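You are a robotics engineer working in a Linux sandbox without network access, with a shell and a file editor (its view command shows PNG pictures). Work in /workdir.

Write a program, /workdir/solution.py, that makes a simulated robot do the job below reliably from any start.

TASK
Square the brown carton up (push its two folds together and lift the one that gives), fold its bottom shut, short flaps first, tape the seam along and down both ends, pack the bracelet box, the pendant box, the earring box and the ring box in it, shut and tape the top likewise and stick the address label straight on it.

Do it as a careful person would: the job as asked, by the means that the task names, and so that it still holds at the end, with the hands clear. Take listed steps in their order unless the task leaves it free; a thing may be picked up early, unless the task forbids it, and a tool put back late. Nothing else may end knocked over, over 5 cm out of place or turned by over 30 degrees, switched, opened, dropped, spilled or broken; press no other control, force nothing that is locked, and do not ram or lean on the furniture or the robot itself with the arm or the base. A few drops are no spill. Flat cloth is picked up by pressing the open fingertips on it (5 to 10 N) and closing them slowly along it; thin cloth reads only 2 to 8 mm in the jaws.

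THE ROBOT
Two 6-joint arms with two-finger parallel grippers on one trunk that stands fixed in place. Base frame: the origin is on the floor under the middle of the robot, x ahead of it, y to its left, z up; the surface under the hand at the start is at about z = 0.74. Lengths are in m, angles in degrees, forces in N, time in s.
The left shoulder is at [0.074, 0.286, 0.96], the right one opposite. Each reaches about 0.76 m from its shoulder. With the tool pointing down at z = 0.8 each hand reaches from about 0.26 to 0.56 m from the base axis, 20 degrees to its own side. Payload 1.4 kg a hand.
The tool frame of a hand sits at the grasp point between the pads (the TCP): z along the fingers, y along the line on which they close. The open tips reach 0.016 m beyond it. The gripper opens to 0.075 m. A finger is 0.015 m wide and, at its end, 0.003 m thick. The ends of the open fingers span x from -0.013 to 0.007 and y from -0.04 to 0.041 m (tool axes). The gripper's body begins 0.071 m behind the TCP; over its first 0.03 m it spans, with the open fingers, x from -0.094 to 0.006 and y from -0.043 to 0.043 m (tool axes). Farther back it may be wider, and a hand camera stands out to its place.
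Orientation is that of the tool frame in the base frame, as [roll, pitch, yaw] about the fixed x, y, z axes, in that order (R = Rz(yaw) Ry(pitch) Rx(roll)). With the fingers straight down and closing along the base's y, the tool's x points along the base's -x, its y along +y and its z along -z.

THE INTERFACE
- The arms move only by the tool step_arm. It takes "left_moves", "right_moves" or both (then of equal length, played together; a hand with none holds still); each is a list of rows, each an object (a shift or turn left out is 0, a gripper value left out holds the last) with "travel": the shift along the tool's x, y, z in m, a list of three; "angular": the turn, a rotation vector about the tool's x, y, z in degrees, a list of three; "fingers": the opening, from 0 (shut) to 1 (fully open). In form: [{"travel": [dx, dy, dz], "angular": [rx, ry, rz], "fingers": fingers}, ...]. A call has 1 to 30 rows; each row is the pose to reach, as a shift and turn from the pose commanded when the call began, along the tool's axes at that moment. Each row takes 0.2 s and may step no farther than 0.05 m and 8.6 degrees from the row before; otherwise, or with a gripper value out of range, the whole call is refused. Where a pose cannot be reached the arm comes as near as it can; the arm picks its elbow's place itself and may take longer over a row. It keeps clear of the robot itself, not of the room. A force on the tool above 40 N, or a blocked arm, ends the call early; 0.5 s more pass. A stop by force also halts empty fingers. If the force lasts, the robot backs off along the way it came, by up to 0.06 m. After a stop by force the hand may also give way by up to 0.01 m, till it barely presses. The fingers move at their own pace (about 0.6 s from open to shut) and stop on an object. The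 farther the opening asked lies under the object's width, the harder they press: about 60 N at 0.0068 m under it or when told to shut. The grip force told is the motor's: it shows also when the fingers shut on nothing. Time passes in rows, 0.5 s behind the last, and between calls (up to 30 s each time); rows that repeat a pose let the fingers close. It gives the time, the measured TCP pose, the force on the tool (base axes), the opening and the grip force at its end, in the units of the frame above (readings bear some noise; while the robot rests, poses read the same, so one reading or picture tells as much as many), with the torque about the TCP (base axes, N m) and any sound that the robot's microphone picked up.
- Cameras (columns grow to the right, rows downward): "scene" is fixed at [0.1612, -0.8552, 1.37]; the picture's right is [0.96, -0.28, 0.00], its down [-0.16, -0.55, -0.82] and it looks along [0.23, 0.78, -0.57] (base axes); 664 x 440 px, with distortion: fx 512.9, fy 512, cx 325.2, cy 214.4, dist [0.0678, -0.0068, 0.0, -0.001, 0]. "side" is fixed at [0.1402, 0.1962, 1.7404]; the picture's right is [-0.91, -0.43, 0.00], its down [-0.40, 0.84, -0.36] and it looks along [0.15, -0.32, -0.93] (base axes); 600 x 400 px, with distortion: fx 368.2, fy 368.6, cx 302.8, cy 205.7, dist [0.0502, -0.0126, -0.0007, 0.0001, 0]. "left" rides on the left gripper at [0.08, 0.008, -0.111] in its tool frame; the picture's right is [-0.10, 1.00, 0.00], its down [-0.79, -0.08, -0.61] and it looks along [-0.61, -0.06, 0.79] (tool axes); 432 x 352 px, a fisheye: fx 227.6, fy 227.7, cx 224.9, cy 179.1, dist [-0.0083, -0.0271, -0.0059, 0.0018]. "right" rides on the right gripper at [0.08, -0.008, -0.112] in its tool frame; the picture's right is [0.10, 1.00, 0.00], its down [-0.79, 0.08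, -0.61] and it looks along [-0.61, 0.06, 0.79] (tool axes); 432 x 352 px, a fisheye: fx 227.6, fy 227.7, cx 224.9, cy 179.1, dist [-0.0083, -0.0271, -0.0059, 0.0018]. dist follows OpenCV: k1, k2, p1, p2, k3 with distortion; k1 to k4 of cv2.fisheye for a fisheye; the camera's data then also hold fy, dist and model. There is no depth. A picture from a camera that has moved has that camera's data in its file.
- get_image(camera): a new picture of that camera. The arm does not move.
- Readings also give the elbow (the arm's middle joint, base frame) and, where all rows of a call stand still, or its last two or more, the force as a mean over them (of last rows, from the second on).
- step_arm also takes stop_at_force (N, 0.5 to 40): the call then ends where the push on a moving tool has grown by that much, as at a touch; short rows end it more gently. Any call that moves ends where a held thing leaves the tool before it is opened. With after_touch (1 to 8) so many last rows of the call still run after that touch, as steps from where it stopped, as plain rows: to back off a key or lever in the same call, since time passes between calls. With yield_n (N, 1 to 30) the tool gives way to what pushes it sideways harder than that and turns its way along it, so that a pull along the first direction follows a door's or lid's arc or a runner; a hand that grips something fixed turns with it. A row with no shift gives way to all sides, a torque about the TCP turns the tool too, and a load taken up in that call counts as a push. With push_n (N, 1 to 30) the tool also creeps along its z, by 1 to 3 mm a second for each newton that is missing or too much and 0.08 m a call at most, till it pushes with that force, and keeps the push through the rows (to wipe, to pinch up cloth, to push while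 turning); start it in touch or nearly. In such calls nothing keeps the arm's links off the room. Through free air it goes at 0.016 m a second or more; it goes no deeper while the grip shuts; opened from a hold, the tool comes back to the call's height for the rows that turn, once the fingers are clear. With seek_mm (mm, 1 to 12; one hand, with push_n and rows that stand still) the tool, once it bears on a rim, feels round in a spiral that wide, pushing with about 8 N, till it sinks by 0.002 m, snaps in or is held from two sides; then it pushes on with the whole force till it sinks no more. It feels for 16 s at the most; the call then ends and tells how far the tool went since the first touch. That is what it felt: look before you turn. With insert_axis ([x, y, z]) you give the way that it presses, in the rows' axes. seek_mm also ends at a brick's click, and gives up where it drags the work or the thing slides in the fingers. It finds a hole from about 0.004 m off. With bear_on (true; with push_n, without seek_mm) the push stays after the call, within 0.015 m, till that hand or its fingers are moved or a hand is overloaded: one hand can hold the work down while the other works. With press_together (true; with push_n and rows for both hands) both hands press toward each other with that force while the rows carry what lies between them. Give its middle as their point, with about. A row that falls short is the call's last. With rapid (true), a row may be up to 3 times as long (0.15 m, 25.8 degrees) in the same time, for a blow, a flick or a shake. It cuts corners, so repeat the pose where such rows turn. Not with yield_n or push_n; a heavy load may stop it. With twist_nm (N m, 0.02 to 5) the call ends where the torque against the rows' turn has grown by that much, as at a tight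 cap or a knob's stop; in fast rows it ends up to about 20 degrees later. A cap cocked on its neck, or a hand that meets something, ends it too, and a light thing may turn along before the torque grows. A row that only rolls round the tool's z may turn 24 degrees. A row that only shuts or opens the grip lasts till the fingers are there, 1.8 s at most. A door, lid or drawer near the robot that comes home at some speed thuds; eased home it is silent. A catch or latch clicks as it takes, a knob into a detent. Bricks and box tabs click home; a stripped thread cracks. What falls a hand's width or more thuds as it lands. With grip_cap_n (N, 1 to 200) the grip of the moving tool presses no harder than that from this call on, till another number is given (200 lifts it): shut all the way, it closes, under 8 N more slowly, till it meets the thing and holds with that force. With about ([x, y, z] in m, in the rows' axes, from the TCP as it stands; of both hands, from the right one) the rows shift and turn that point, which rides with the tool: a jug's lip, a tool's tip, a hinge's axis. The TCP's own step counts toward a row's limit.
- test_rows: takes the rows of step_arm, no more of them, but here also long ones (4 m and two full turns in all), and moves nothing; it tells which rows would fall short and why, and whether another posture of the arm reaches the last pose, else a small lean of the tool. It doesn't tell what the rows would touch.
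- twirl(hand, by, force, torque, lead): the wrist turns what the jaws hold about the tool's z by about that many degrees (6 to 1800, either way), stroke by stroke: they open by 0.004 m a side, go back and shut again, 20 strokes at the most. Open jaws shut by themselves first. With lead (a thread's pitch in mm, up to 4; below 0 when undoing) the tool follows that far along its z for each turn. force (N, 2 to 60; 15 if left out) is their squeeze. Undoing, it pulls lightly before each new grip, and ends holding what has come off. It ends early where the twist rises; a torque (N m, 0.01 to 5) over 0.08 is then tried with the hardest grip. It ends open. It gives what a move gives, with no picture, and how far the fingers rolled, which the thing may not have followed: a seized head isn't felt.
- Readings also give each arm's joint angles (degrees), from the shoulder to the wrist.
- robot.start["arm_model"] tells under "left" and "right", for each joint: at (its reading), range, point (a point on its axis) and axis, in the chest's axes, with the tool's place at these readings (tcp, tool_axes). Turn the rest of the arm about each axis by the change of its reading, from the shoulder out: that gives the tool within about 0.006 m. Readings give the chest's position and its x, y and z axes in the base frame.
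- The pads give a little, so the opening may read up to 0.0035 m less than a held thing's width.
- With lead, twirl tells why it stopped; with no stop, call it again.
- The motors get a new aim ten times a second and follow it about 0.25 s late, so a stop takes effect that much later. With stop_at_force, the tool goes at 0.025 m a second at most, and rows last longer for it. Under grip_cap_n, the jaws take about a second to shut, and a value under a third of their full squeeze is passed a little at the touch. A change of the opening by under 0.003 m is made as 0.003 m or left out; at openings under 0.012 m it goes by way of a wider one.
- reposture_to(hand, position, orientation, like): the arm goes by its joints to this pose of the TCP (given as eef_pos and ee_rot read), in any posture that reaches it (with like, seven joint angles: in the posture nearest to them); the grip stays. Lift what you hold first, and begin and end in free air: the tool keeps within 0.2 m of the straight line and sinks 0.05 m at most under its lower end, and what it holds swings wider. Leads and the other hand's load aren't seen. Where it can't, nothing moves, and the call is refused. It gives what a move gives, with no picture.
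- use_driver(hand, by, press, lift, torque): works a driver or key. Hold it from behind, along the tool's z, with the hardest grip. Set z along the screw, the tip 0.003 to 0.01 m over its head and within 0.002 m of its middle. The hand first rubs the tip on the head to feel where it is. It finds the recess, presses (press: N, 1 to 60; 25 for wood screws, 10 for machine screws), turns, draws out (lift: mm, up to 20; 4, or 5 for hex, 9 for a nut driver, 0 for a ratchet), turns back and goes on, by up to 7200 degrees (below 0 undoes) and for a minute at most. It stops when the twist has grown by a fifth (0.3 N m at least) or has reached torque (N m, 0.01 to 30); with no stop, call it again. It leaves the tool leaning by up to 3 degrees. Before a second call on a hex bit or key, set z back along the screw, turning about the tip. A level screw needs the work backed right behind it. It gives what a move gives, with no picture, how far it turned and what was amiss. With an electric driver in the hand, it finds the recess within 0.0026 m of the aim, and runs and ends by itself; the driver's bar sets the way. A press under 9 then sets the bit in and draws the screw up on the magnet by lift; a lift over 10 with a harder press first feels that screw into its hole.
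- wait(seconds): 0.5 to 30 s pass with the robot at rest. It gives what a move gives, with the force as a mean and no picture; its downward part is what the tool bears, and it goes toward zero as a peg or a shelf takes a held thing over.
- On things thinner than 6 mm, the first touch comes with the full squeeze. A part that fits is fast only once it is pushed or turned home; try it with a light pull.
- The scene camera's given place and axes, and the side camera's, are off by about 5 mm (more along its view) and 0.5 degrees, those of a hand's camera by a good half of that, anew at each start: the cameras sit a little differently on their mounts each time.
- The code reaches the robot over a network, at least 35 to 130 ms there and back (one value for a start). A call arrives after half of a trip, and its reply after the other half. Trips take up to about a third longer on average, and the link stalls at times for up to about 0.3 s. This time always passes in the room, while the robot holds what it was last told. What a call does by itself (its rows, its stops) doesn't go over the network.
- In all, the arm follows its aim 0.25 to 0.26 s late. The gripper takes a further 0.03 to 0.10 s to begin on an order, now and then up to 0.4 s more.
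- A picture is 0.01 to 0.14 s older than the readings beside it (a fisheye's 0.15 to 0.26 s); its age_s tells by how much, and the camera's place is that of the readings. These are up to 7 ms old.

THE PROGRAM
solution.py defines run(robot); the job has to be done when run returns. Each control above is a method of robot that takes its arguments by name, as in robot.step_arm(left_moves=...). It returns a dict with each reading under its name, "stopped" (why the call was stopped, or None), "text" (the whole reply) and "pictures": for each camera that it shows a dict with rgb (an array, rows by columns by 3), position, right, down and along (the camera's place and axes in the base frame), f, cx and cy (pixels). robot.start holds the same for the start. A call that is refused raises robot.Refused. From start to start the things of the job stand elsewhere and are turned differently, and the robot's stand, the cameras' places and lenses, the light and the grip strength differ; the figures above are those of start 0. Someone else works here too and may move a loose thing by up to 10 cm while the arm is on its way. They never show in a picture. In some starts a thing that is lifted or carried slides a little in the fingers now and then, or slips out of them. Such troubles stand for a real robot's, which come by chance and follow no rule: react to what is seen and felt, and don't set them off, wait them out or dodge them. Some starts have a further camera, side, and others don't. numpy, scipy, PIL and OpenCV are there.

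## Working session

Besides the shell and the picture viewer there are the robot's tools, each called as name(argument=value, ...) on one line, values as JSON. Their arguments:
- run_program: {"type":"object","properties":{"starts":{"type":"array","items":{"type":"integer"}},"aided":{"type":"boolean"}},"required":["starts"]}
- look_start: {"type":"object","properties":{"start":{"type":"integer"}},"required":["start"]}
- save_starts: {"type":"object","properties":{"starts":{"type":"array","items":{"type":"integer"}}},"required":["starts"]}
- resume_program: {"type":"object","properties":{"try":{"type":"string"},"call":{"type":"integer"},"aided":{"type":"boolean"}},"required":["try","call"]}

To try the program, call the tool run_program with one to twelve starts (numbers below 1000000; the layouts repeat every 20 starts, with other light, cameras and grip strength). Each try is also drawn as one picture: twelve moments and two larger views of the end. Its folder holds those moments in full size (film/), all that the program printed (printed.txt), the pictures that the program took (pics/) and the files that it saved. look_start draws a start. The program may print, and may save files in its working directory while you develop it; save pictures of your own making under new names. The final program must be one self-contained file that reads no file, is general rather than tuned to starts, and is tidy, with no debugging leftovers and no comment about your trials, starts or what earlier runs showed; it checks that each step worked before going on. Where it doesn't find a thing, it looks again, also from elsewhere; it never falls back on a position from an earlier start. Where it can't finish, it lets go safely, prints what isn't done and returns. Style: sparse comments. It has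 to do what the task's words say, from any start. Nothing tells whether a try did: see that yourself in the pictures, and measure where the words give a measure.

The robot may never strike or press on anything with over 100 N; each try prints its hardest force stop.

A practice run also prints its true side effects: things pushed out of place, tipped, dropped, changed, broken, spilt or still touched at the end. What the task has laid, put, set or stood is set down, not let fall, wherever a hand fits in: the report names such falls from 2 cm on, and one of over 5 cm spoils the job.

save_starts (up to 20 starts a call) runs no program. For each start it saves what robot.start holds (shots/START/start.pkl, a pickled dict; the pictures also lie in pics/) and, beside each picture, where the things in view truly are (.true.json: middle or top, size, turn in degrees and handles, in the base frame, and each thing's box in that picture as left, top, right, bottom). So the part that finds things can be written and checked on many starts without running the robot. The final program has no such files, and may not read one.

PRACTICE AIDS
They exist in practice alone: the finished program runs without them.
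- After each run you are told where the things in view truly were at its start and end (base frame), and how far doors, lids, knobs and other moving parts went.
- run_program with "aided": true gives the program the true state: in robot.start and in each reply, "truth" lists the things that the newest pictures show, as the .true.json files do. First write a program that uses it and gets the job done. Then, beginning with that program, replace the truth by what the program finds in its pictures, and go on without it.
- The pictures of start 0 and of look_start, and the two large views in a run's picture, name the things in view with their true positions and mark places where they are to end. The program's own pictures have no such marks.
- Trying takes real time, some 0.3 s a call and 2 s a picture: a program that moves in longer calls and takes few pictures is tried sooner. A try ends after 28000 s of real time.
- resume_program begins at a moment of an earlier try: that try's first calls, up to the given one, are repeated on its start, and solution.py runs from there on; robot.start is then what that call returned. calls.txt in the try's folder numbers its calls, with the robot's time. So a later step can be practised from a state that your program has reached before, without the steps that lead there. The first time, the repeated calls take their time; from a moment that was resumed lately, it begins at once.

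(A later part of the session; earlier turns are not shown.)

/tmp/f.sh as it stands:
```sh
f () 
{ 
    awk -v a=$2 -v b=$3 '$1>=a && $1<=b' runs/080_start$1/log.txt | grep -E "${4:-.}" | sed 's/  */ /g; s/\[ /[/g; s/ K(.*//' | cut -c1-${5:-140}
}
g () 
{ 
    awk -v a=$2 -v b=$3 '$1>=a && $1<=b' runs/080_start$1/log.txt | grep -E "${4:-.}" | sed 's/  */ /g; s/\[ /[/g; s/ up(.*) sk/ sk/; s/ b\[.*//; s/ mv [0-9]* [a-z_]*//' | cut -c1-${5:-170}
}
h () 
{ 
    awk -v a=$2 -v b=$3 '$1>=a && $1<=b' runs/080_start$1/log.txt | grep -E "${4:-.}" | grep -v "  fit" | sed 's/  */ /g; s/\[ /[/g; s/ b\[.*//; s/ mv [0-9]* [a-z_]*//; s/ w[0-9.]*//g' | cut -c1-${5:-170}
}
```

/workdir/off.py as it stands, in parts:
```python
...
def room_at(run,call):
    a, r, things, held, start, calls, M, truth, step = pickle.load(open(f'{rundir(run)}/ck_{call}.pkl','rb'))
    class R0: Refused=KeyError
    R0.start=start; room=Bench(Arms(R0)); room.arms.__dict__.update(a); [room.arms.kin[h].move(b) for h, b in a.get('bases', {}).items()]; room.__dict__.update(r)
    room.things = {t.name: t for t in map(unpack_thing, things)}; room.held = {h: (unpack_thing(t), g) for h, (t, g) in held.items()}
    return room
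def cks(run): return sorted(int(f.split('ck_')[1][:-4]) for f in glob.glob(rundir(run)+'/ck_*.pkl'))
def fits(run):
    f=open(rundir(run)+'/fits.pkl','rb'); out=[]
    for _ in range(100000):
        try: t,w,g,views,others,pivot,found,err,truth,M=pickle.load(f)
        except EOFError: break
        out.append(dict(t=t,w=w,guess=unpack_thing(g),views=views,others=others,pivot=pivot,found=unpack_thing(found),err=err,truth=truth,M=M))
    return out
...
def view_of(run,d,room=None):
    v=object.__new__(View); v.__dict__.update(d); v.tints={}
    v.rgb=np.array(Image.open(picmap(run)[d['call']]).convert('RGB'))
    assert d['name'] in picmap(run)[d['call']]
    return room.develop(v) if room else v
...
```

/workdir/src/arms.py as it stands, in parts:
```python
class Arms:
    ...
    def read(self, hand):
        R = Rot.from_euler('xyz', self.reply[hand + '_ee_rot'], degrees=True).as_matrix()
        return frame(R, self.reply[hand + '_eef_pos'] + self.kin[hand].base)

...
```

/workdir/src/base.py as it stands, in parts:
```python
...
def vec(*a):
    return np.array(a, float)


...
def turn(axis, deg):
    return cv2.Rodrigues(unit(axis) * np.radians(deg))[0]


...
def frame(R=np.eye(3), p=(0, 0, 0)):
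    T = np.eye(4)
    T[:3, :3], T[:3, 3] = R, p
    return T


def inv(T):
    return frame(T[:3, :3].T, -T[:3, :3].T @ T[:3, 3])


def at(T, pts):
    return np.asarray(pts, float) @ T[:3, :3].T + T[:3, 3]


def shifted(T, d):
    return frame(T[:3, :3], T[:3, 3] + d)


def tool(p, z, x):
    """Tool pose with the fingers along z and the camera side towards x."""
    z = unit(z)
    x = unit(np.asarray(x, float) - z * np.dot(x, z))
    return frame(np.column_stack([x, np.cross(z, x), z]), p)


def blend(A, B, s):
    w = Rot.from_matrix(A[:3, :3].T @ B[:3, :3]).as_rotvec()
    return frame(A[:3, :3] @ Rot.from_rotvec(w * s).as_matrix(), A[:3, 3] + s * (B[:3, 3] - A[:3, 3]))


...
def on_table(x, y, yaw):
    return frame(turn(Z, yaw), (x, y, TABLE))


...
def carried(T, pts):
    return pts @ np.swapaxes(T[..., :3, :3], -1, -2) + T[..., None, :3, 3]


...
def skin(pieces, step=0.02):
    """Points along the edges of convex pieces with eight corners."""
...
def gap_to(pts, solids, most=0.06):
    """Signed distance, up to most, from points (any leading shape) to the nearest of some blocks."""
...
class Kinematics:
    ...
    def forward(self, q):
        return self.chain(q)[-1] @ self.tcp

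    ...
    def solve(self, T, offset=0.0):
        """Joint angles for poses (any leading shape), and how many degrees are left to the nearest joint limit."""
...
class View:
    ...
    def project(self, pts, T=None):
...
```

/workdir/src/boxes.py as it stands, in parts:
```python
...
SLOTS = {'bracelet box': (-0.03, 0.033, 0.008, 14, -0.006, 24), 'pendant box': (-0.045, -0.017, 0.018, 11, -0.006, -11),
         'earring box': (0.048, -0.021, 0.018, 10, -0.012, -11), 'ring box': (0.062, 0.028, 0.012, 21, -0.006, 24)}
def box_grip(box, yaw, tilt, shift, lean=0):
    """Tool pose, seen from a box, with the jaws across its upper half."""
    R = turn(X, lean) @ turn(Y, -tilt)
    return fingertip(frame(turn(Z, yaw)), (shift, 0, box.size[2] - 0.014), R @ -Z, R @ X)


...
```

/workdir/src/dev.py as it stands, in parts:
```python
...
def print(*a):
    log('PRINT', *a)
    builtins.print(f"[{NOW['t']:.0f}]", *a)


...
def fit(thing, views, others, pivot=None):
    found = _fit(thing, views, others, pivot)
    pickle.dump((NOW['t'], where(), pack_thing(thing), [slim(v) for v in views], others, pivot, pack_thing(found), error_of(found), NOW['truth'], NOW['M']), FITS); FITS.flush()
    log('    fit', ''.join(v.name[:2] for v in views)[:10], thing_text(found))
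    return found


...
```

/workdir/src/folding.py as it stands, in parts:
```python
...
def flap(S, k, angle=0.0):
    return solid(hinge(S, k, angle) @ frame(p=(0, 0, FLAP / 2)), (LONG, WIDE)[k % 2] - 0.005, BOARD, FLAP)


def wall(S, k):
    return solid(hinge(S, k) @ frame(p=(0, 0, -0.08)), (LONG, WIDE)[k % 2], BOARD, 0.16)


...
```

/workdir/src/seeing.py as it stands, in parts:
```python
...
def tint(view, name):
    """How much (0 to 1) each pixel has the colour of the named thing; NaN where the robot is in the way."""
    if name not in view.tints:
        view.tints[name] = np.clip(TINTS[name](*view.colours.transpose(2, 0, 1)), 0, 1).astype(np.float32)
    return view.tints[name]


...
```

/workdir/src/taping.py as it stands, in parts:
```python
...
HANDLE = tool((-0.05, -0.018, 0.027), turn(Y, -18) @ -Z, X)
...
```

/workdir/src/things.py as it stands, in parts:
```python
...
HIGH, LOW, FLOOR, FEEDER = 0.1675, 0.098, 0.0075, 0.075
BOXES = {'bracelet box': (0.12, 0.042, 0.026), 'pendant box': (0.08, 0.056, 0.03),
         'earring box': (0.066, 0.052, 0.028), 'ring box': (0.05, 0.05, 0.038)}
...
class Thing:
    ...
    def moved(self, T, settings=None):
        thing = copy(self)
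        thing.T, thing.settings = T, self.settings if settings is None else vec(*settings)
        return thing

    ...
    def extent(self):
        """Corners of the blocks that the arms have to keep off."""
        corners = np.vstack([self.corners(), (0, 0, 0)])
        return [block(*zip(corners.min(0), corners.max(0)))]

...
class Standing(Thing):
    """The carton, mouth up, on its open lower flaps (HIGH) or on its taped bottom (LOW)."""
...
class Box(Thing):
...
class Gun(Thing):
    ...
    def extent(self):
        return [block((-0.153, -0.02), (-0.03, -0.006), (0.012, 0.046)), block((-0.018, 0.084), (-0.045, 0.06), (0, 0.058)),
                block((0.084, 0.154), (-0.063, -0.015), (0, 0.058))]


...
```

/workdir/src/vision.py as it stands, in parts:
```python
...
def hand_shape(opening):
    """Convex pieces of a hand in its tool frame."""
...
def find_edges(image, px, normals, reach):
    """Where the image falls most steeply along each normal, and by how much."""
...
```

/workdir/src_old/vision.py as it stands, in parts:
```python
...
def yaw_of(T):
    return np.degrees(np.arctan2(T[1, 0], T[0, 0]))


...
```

View /workdir/v/a.png

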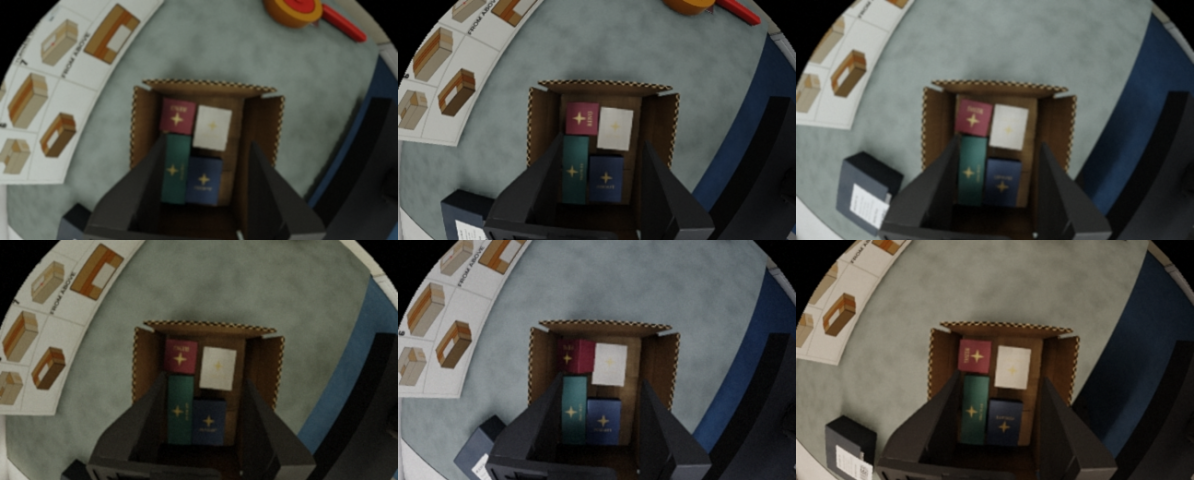

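```bash
cd /workdir; cat > /tmp/a7.py <<'E'
exec(open('/workdir/off.py').read())
room=room_at('080_start34',cks('080_start34')[-1])
C=Standing(np.eye(4),LOW); S=C.mouth
card=[flap(S,j,0) for j in range(4)]+[wall(S,j) for j in range(4)]
def check(name,x,y,fall,tilt,shift,lean):
    box=Box(name,np.eye(4),BOXES[name])
    place = frame(turn(X, lean) @ turn(Z, 90 - 90 * np.sign(x)), (x, y, 0)) @ frame(p=-box.size[2] / 2 * Z)
    place[2, 3] += FLOOR + fall - at(place, box.extent()[0])[:, 2].min()
    pose = place @ box_grip(box, 0, tilt, shift)
    upright = tool(*(pose[:3, i] * (1, 0, 1) for i in (3, 2, 0)))
    way = [shifted(upright, 0.17 * Z), shifted(upright, 0.09 * Z), shifted(pose, 0.03 * Z), pose]
    P=np.array([blend(a,b,s) for a,b in zip(way,way[1:]) for s in np.linspace(0,1,6)])
    g=gap_to(carried(P,skin(hand_shape(box.size[1]+0.008),0.005)),card).min()
    sl=[room.arms.solve('right',on_table(px,py,-65)@np.array(way))[1].min() for px,py in ((0.4,-0.15),(0.43,-0.12),(0.38,-0.15))]
    return round(1000*g,1),np.round(sl).tolist()
for n,s in SLOTS.items(): print(n,s,check(n,*s))
for y in (-0.025,-0.028,-0.031):
    print(y,[(l,check('earring box',0.048,y,0.018,10,-0.012,l)) for l in (-11,-14,-17,-20)])
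for y in (0.031,0.034):
    print(y,[(l,check('ring box',0.062,y,0.012,21,-0.006,l)) for l in (18,21,24)])
E
python3 /tmp/a7.py
```

```text
bracelet box (-0.03, 0.033, 0.008, 14, -0.006, 24) (np.float64(4.1), [12.0, 8.0, 14.0])
pendant box (-0.045, -0.017, 0.018, 11, -0.006, -11) (np.float64(3.2), [10.0, 6.0, 12.0])
earring box (0.048, -0.021, 0.018, 10, -0.012, -11) (np.float64(1.4), [11.0, 5.0, 12.0])
ring box (0.062, 0.028, 0.012, 21, -0.006, 24) (np.float64(3.3), [11.0, 5.0, 12.0])
-0.025 [(-11, (np.float64(-1.7), [11.0, 5.0, 12.0])), (-14, (np.float64(0.5), [11.0, 5.0, 12.0])), (-17, (np.float64(3.7), [10.0, 5.0, 12.0])), (-20, (np.float64(1.5), [10.0, 5.0, 11.0]))]
-0.028 [(-11, (np.float64(-1.7), [11.0, 5.0, 12.0])), (-14, (np.float64(-1.7), [11.0, 5.0, 12.0])), (-17, (np.float64(0.8), [10.0, 5.0, 12.0])), (-20, (np.float64(1.5), [10.0, 5.0, 11.0]))]
-0.031 [(-11, (np.float64(-1.7), [11.0, 5.0, 12.0])), (-14, (np.float64(-1.7), [11.0, 5.0, 12.0])), (-17, (np.float64(-1.7), [10.0, 5.0, 12.0])), (-20, (np.float64(1.1), [10.0, 5.0, 11.0]))]
0.031 [(18, (np.float64(-1.7), [11.0, 5.0, 12.0])), (21, (np.float64(-1.7), [11.0, 5.0, 12.0])), (24, (np.float64(0.3), [11.0, 5.0, 12.0]))]
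0.034 [(18, (np.float64(-1.7), [11.0, 5.0, 12.0])), (21, (np.float64(-1.7), [11.0, 5.0, 12.0])), (24, (np.float64(-1.5), [11.0, 5.0, 12.0]))]
```

```bash
cd /workdir; sed -i '/^for n,s in SLOTS/,$d' /tmp/a7.py; cat >> /tmp/a7.py <<'E'
for name,x,ys in (('earring box',0.048,(-0.025,-0.027)),('pendant box',-0.045,(-0.021,-0.024))):
  for y in ys:
    for fall in (0.012,0.015,0.018):
        best=max((check(name,x,y,fall,t,sh,l)[0],t,sh,l) for l in (-15,-17,-19,-21) for t in (6,10,14) for sh in (-0.012,-0.006))
        print(name,y,fall,best)
E
python3 /tmp/a7.py; sed -n 237,264p src/base.py; sed -n 1,5p src/vision.py; cat src/turning.py src/labelling.py | grep -n "^def \|require\|see(" 
```

```text
earring box -0.025 0.012 (np.float64(2.6), 14, -0.012, -19)
earring box -0.025 0.015 (np.float64(4.0), 14, -0.012, -21)
earring box -0.025 0.018 (np.float64(5.7), 14, -0.012, -21)
earring box -0.027 0.012 (np.float64(1.6), 14, -0.012, -19)
earring box -0.027 0.015 (np.float64(3.7), 14, -0.012, -21)
earring box -0.027 0.018 (np.float64(3.7), 14, -0.006, -21)
pendant box -0.021 0.012 (np.float64(5.3), 14, -0.012, -19)
pendant box -0.021 0.015 (np.float64(5.6), 14, -0.006, -19)
pendant box -0.021 0.018 (np.float64(6.1), 10, -0.012, -17)
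pendant box -0.024 0.012 (np.float64(3.7), 14, -0.012, -21)
pendant box -0.024 0.015 (np.float64(5.1), 14, -0.006, -21)
pendant box -0.024 0.018 (np.float64(5.1), 14, -0.006, -21)
class View:
    """One picture with its camera model; T is the camera's pose (right, down, along)."""

    def __init__(self, pic):
        self.rgb = np.ascontiguousarray(pic['rgb'])
        R = np.column_stack([pic['right'], pic['down'], pic['along']])
        self.T = frame(Rot.from_matrix(R).as_matrix(), pic['position'])
        self.f = vec(pic['f'], pic.get('fy', pic['f']))
        self.c = vec(pic['cx'], pic['cy'])
        self.dist = np.array(pic.get('dist', np.zeros(5)), float)
        self.fisheye = pic.get('model') == 'fisheye'
        self.tints, self.doubt = {}, 1.5

    def project(self, pts, T=None):
        p = at(inv(self.T if T is None else T), pts)
        k = self.dist
        if self.fisheye:
            r = np.maximum(np.hypot(p[..., 0], p[..., 1]), 1e-9)
            t = np.minimum(np.arctan2(r, p[..., 2]), 1.35)
            s = t * t
            xy = p[..., :2] * (t * (1 + s * (k[0] + s * (k[1] + s * (k[2] + s * k[3])))) / r)[..., None]
        else:
            x, y = (p[..., i] / np.maximum(p[..., 2], 1e-3) for i in (0, 1))
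            s = np.minimum(x * x + y * y, 2.0)
            g = 1 + s * (k[0] + s * (k[1] + s * k[4]))
            xy = np.stack([x * g + 2 * k[2] * x * y + k[3] * (s + 2 * x * x),
                           y * g + 2 * k[3] * x * y + k[2] * (s + 2 * y * y)], -1)
        return xy * self.f + self.c
def bilinear(image, px):
    m = px.astype(np.float32)
    return cv2.remap(image, m[..., 0], m[..., 1], cv2.INTER_LINEAR, borderMode=cv2.BORDER_CONSTANT, borderValue=np.nan)


1:def resting(R, xy, ends, lift=0.0):
8:def upper_flap_grips():
18:def lifting_plan(room, carton, station, solids):
38:def postures(carton, taped):
44:def stand_up(room, station, taped):
46:    carton = room.see('carton', instead=postures(room.things['carton'], taped))
59:    require(arms.holds(hand, BOARD), 'the flap was missed')
66:    require(isinstance(room.see('carton', instead=postures(carton, taped)), Standing), 'the carton does not stand')
69:def landing(T):
74:def tipping_plan(room, T, solids):
86:def tip_over(room):
103:    require(isinstance(room.see('carton', instead=[standing]), Lying), 'the carton did not go over')
104:def pinch(pitch, aside, side):
109:def label_place(carton):
114:def peel(room):
129:    room.see('label')
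138:    require(tint_at(room.pictures('left'), 'label', ahead) > 0.25, 'the label has not come off')
142:def stick(room):
171:def put_label(room):
176:    carton = room.see('carton')
179:    require(label.colour > 0.3 and np.abs(there[:2, 3]).max() < 0.06, 'the label is not on the carton')
180:    require(abs(wrap(yaw_of(there), 180)) < 10, 'the label is not straight')
```

```bash
cd /workdir; cat > /tmp/a4.py <<'E'
exec(open('/workdir/off.py').read())
HUB=vec(0.033,0.0075,0.055)
def hub_place(view,mount):
    image=tint(view,'tape gun')
    ring=np.array([turn(Z,a)@X for a in range(100,261,4)])
    def rim(p,r=0.038): 
        return view.project(at(inv(mount)@frame(turn(Y,p[2]),(p[0]/1000,p[1]/1000,0))@inv(HANDLE),HUB+r*ring),np.eye(4))
    p=np.zeros(3)
    for reach in (30,15,6,4):
        px=rim(p); normals=rim(p,0.039)-px; normals/=np.linalg.norm(normals,axis=1,keepdims=True)
        found,strength=find_edges(image,px,normals,reach)
        r=least_squares(lambda p:np.r_[((rim(p)-found)*normals).sum(1)*(strength>0.18),p/20],p,loss='soft_l1'); p=r.x
    return p.round(1),(strength>0.18).mean().round(2),round(r.cost,1)
for s in (25,36,39):
    run=f'080_start{s}'; room=room_at(run,cks(run)[-1]); seen=set(); gun=Gun('tape gun',np.eye(4))
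    for f in fits(run):
        if f['w']!='shut_long_flaps': continue
        for d in f['views'][-4:]:
            if d['name']!='right' or d['call'] in seen: continue
            seen.add(d['call']); v=view_of(run,d,room); v.doubt=0.6
            g=f['truth']['red tape gun']; T=room.arms.kin['right'].forward(d['hands']['right'][0]); G=T@inv(HANDLE)
            found=fit(gun.moved(G),[v],[],T@frame(turn(X,90)))
            print(s,round(f['t']),'true',round((g['yaw']-yaw_of(G))*0.375,1),g['tilt'],(1000*at(inv(G)@f['M'],g['centre'])).round(),'fit',(1000*(at(inv(G)@found.T,HUB)-HUB)).round(1),hub_place(v,room.arms.mount['right']))
E
python3 /tmp/a4.py; sed -n 72,82p src/vision.py
```

```text
25 424 true -0.2 90 [ 0. -3. 29.] fit [-0.   0.   6.1] (array([ 1.7, -2.1, -0.9]), np.float64(1.0), np.float64(2.2))
25 433 true 0.0 90 [ 0. -2. 29.] fit [0.  0.  6.2] (array([ 1.7, -2.2, -0.9]), np.float64(1.0), np.float64(2.5))
36 554 true -2.1 92 [ 4. -1. 27.] fit [ 2.7 -0.   5.2] (array([ 3.5, -1. , -2.7]), np.float64(1.0), np.float64(9.4))
36 635 true 0.4 90 [ 3.  2. 31.] fit [-0.3  0.  12.3] (array([ 2.5, -1.7,  1.5]), np.float64(1.0), np.float64(3.2))
36 657 true 0.6 89 [ 3.  1. 32.] fit [-0.5 -0.  10.5] (array([ 2.7, -1.5,  1.5]), np.float64(1.0), np.float64(6.9))
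36 671 true 0.5 89 [ 3.  1. 32.] fit [-0.6 -0.  10.6] (array([ 2.7, -1.5,  1.6]), np.float64(1.0), np.float64(5.4))
36 738 true -0.2 90 [-0.  0. 29.] fit [-3.4  0.   6.5] (array([-1.6, -1.6, -0.2]), np.float64(1.0), np.float64(4.5))
36 761 true -0.5 90 [-1. -0. 29.] fit [-3.5 -0.   6. ] (array([-1.6, -1.5,  0. ]), np.float64(1.0), np.float64(4.6))
36 774 true -0.6 90 [-1.  0. 28.] fit [-3.7 -0.   6.2] (array([-1.5, -1.5,  0.1]), np.float64(1.0), np.float64(4.2))
39 450 true -4.6 95 [-0. -2. 22.] fit [ 1.  -0.   1.9] (array([ 0.3, -3. , -5.4]), np.float64(1.0), np.float64(14.7))
def find_edges(image, px, normals, reach):
    """Where the image falls most steeply along each normal, and by how much."""
    s = np.arange(-reach - 1, reach + 1.01, 0.5)
    profile = bilinear(image, px[:, None] + normals[:, None] * s[None, :, None])
    fall = np.nan_to_num(profile[:, :-4] - profile[:, 4:])
    k, i = np.clip((fall * (1 - 0.3 * (s[2:-2] / reach) ** 2)).argmax(1), 1, fall.shape[1] - 2), np.arange(len(px))
    a, b, c = fall[i, k - 1], fall[i, k], fall[i, k + 1]
    shift = s[k + 2] + 0.25 * np.clip((a - c) / np.minimum(a - 2 * b + c, -1e-6), -2, 2)
    return px + normals * shift[:, None], b * (a != 0) * (c != 0)
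```

```bash
cd /workdir; for s in 22 23 25 31 32 34 36 38 39; do awk -v s=$s '/ mv .*shut_long_flaps l/{m=$0; n++; next} /  fit/{ if (n>=6) {split(m,a,"K\\("); gsub(/ +/," ",a[1]); gsub(/ +/," ",$0); sub(/ERR.*sk/,""); sub(/.*flaps /,"",a[1]); if (!d) printf "\n%s %s |", s, a[1]; d=1; sub(/cart St\([-0-9,]*\)/,""); printf " %s", $0}; next} /up_the_wall/{n=0; d=0} / see /{n=0; d=0}' runs/080_start$s/log.txt; done | cut -c1-250; source /tmp/f.sh; echo; h 25 424 434 "shut_long" 200;  grep -E "^4(2[4-9]|3[0-4]) .*shut_long" runs/080_start25/log.txt | sed 's/.*sk/sk/' | tr '\n' ' '
```

```text
22 l(370,-143,184) lag(-1,-14,2) 3.0d F[-6,5,6] w40.3  | 544 fit scle  -42 [87, 91, 89, 90, 90] s0.89 c0.88 d1.3 87 b[89,90,90,90] t[-,-,-,0]
22 l(374,-151,115) lag(7,-12,2) 3.7d F[4,-7,13] w40.7  | 1202 fit scle  -42 [90, 91, 90, 90, 90] s0.89 c0.89 d1.2 89 b[90,-,90,90] t[90,90,90,90]
23 l(368,-144,184) lag(6,-12,2) 3.6d F[3,-4,10] w40.2  | 501 fit scle  -39 [88, 92, 90, 90, 90] s0.89 c0.83 d1.2 87 b[89,90,90,90] t[-,-,1,-0]
23 l(371,-137,114) lag(10,-12,1) 4.1d F[5,-7,10] w40.2  | 1148 fit scle  -42 [90, 91, 90, 89, 90] s0.94 c0.85 d1.2 90 b[-,90,90,-] t[90,90,90,90]
25 l(393,-154,190) lag(-10,-23,8) 5.7d F[-8,3,9] w40.6  | 433 fit scle  -42 [87, 89, 90, 90, 90] s0.64 c0.59 d1.7 87 b[59,90,40,89] t[-,-,-,-0] 433 fit scsileri  -42 [87, 89, 90, 89, 90] s0.66 c0.70 d1.3 87 b[59,90,40,89] t[-,-,-,-0]
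31 l(373,-140,184) lag(8,-12,1) 3.7d F[1,-4,12] w39.8  | 545 fit scle  -41 [89, 91, 90, 90, 90] s0.89 c0.84 d1.4 89 b[90,93,90,90] t[-,-,-,-0]
31 l(356,-126,185) lag(1,-4,2) 1.2d F[-3,1,18] w40.6  | 641 fit scle  -39 [90, 91, 90, 89, 90] s0.83 c0.82 d1.5 89 b[90,92,90,90] t[-,-,-,-0]
31 l(356,-138,185) lag(1,3,2) 0.7d F[-6,7,16] w40.6  | 803 fit scle  -34 [89, 90, 90, 90, 90] s0.83 c0.85 d1.5 89 b[90,93,90,90] t[-,-,-,-0]
31 l(372,-144,113) lag(8,-14,0) 4.2d F[3,-6,13] w40.1  | 1407 fit scle  -41 [90, 91, 90, 90, 90] s0.95 c0.86 d1.3 90 b[90,-,90,-] t[90,90,90,90]
32 l(368,-141,181) lag(6,-12,-2) 3.3d F[1,-5,12] w40.0  | 556 fit scle  -40 [89, 92, 90, 90, 90] s0.94 c0.87 d1.4 88 b[90,90,90,90] t[-,-,-,-0]
32 l(365,-136,111) lag(1,-13,-2) 2.7d F[2,-7,12] w40.7  | 1195 fit scle  -42 [90, 91, 90, 90, 90] s0.93 c0.89 d1.3 91 b[-,90,90,90] t[90,90,90,90]
34 l(372,-150,183) lag(3,-11,-0) 2.7d F[3,-6,14] w40.0  | 603 fit scle  -42 [88, 92, 90, 90, 90] s0.87 c0.79 d1.3 87 b[90,90,90,90] t[-,-,-,0]
36 l(360,-155,192) lag(-1,-13,10) 3.7d F[-5,4,20] w41.0  | 554 fit scle  -45 [86, 90, 90, 90, 88] s0.59 c0.62 d2.1 88 b[58,91,39,89] t[2,-,-,0] 554 fit scsileri  -45 [88, 89, 90, 88, 85] s0.77 c0.72 d1.3 88 b[58,91,39,89] t[2,-,-,0]
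38 l(370,-147,187) lag(4,-15,5) 4.0d F[-1,-2,8] w40.2  | 533 fit scle  -41 [88, 89, 90, 90, 90] s0.78 c0.86 d1.2 87 b[86,90,87,90] t[-,-,-,-0]
39 l(404,-148,185) lag(6,-13,3) 3.7d F[-2,1,7] w40.5  | 460 fit scle  -39 [88, 90, 90, 90, 90] s0.80 c0.78 d1.9 87 b[87,90,88,90] t[-,-,-,-0]
39 l(407,-157,183) lag(-0,-5,2) 1.2d F[-9,9,15] w40.5  | 629 fit scle  -34 [88, 90, 90, 90, 90] s0.82 c0.78 d2.0 87 b[90,90,90,90] t[-,-,-,-0]
39 l(395,-136,113) lag(9,-13,0) 4.2d F[4,-7,10] w40.5  | 1445 fit scle  -43 [91, 91, 90, 90, 90] s0.91 c0.79 d1.7 89 b[90,-,-,90] t[90,90,90,90]
39 l(397,-141,113) lag(-2,-3,0) 1.1d F[0,-4,16] w40.5  | 1605 fit scle  -43 [91, 91, 90, 90, 90] s0.94 c0.81 d1.4 89 b[-,-,90,90] t[90,90,90,90]

424 l(398,-143,276) lag(3,1,1) 0.4d F[-9,10,-6] K(427,-173,119) yaw-40 up(0,-90) sk87
424 see shut_long_flaps cart St(427,-176) -40 [88, 38, 87, 29, 88] s0.77 c0.74 d1.9 ERR(0,3) -0.1 K(427,-173,119) yaw-40 up(0,-90) sk87
425 l(395,-144,255) lag(3,3,-5) 1.1d F[8,-11,5] K(427,-173,119) yaw-40 up(0,-90) sk87
426 l(394,-147,258) lag(2,-0,-2) 0.2d F[8,-10,4] K(427,-173,119) yaw-40 up(0,-90) sk87
428 l(392,-151,228) lag(-0,-4,8) 1.6d F[6,-8,6] K(438,-167,119) yaw-42 up(-0,-90) sk87
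429 l(388,-153,213) lag(-5,-9,4) 2.5d F[3,-9,6] K(438,-168,119) yaw-42 up(0,-90) sk87
430 l(388,-153,201) lag(-8,-13,2) 3.2d F[-3,-2,10] K(439,-167,119) yaw-42 up(0,-90) sk87
431 l(388,-156,187) lag(-10,-19,-2) 4.5d F[-3,-1,12] K(441,-165,119) yaw-42 up(-0,-90) sk87
432 l(390,-157,185) lag(-12,-25,3) 5.7d F[1,-7,13] K(443,-163,119) yaw-42 up(0,-90) sk87
433 l(393,-154,190) lag(-10,-23,8) 5.7d F[-8,3,9] K(445,-161,119) yaw-42 up(0,-90) sk87
sk87 b[38,90,31,88] t[-,-,-,-0] sk87 b[38,90,31,88] t[-,-,-,-0] sk87 b[38,90,31,88] t[-,-,-,-0] sk87 b[38,90,31,88] t[-,-,-,-0] sk87 b[38,90,52,88] t[-,-,-,-0] sk87 b[38,90,66,88] t[-,-,-,-0] sk87 b[46,90,76,88] t[-,-,-,-0] sk87 b[64,90,40,89] t[-1,-,-,-0] sk87 b[65,90,40,89] t[-3,-,-,-0] sk87 b[59,90,40,89] t[-,-,-,-0] 
```

```bash
cd /workdir; awk '$1>=553 && $1<=600' runs/080_start36/log.txt | grep -E " mv |PRINT" | sed 's/  */ /g; s/ t\[.*//; s/ F\[[-0-9,]*\]//; s/ mv [0-9]*//' | cut -c1-140 | head -24
```

```text
554 shut_long_flaps l(360,-155,192) lag(-1,-13,10) 3.7d w41.0 K(414,-164,119) yaw-45 up(0,-90) sk88 b[58,91,39,89]
556 up_the_wall r(592,-333,270) lag(-0,-0,-2) 1.3d w21.8 K(414,-165,119) yaw-45 up(0,-90) sk88 b[58,91,39,89]
558 up_the_wall r(579,-314,269) lag(0,6,-3) 2.5d w21.8 K(409,-160,119) yaw-45 up(0,-90) sk93 b[58,91,38,88]
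559 up_the_wall r(578,-312,279) lag(1,9,-3) 2.4d w21.8 K(409,-160,119) yaw-45 up(0,-90) sk93 b[58,91,38,88]
560 up_the_wall r(578,-314,287) lag(2,9,-4) 2.3d w21.8 K(409,-160,119) yaw-45 up(0,-90) sk93 b[58,91,38,88]
561 up_the_wall r(577,-315,298) lag(2,9,-4) 2.4d w21.8 K(409,-160,119) yaw-45 up(0,-90) sk93 b[58,91,38,88]
562 up_the_wall r(577,-316,308) lag(2,9,-4) 2.3d w21.8 K(409,-160,119) yaw-45 up(0,-90) sk93 b[58,91,38,88]
563 up_the_wall r(576,-316,317) lag(2,9,-3) 2.4d w21.8 K(409,-160,119) yaw-45 up(0,-90) sk93 b[58,91,38,88]
563 PRINT tape: the tape does not take
564 back_off l(361,-156,196) lag(-1,-13,14) 3.9d w40.3 K(410,-158,119) yaw-44 up(0,-90) sk93 b[56,91,38,88]
565 back_off l(361,-151,193) lag(-0,-9,11) 2.6d w60.3 K(400,-139,119) yaw-39 up(0,-90) sk92 b[43,91,38,88]
567 back_off l(362,-143,248) lag(1,-0,-3) 0.4d w60.3 K(392,-128,119) yaw-40 up(0,-90) sk90 b[38,91,38,85]
569 back_off r(572,-321,316) lag(-2,3,-4) 2.4d w21.8 K(392,-128,119) yaw-40 up(0,-90) sk90 b[38,91,38,85]
572 back_off r(548,-353,389) lag(-3,2,7) 0.4d w21.8 K(392,-128,119) yaw-40 up(0,-90) sk90 b[38,91,38,85]
576 recover l(257,334,262) lag(-3,-0,1) 0.6d w60.3 K(389,5,124) yaw-78 up(-0,-32) sk90 b[39,-,-,86]
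584 return_gun r(362,-626,134) lag(2,0,7) 0.8d w21.8 K(389,5,124) yaw-78 up(-0,-32) sk90 b[39,-,38,86]
586 return_gun r(361,-628,51) lag(1,-2,6) 0.7d w21.8 K(389,5,124) yaw-78 up(-0,-32) sk90 b[39,-,38,86]
587 return_gun r(360,-625,45) lag(0,1,0) 0.4d w21.8 K(389,5,124) yaw-78 up(-0,-32) sk90 b[39,-,38,86]
589 return_gun r(364,-631,35) lag(4,-5,8) 1.6d w21.8 K(389,5,124) yaw-78 up(-0,-32) sk90 b[39,-,38,86]
590 return_gun r(365,-632,32) lag(5,-5,5) 1.7d w21.8 K(389,5,124) yaw-78 up(-0,-32) sk90 b[39,-,38,86]
591 return_gun r(358,-625,23) lag(-2,1,-4) 0.7d w59.9 K(389,5,124) yaw-78 up(-0,-32) sk90 b[39,-,38,86]
593 return_gun r(333,-633,108) lag(0,-1,-4) 0.4d w59.9 K(389,5,124) yaw-78 up(-0,-32) sk90 b[39,-,38,86]
```

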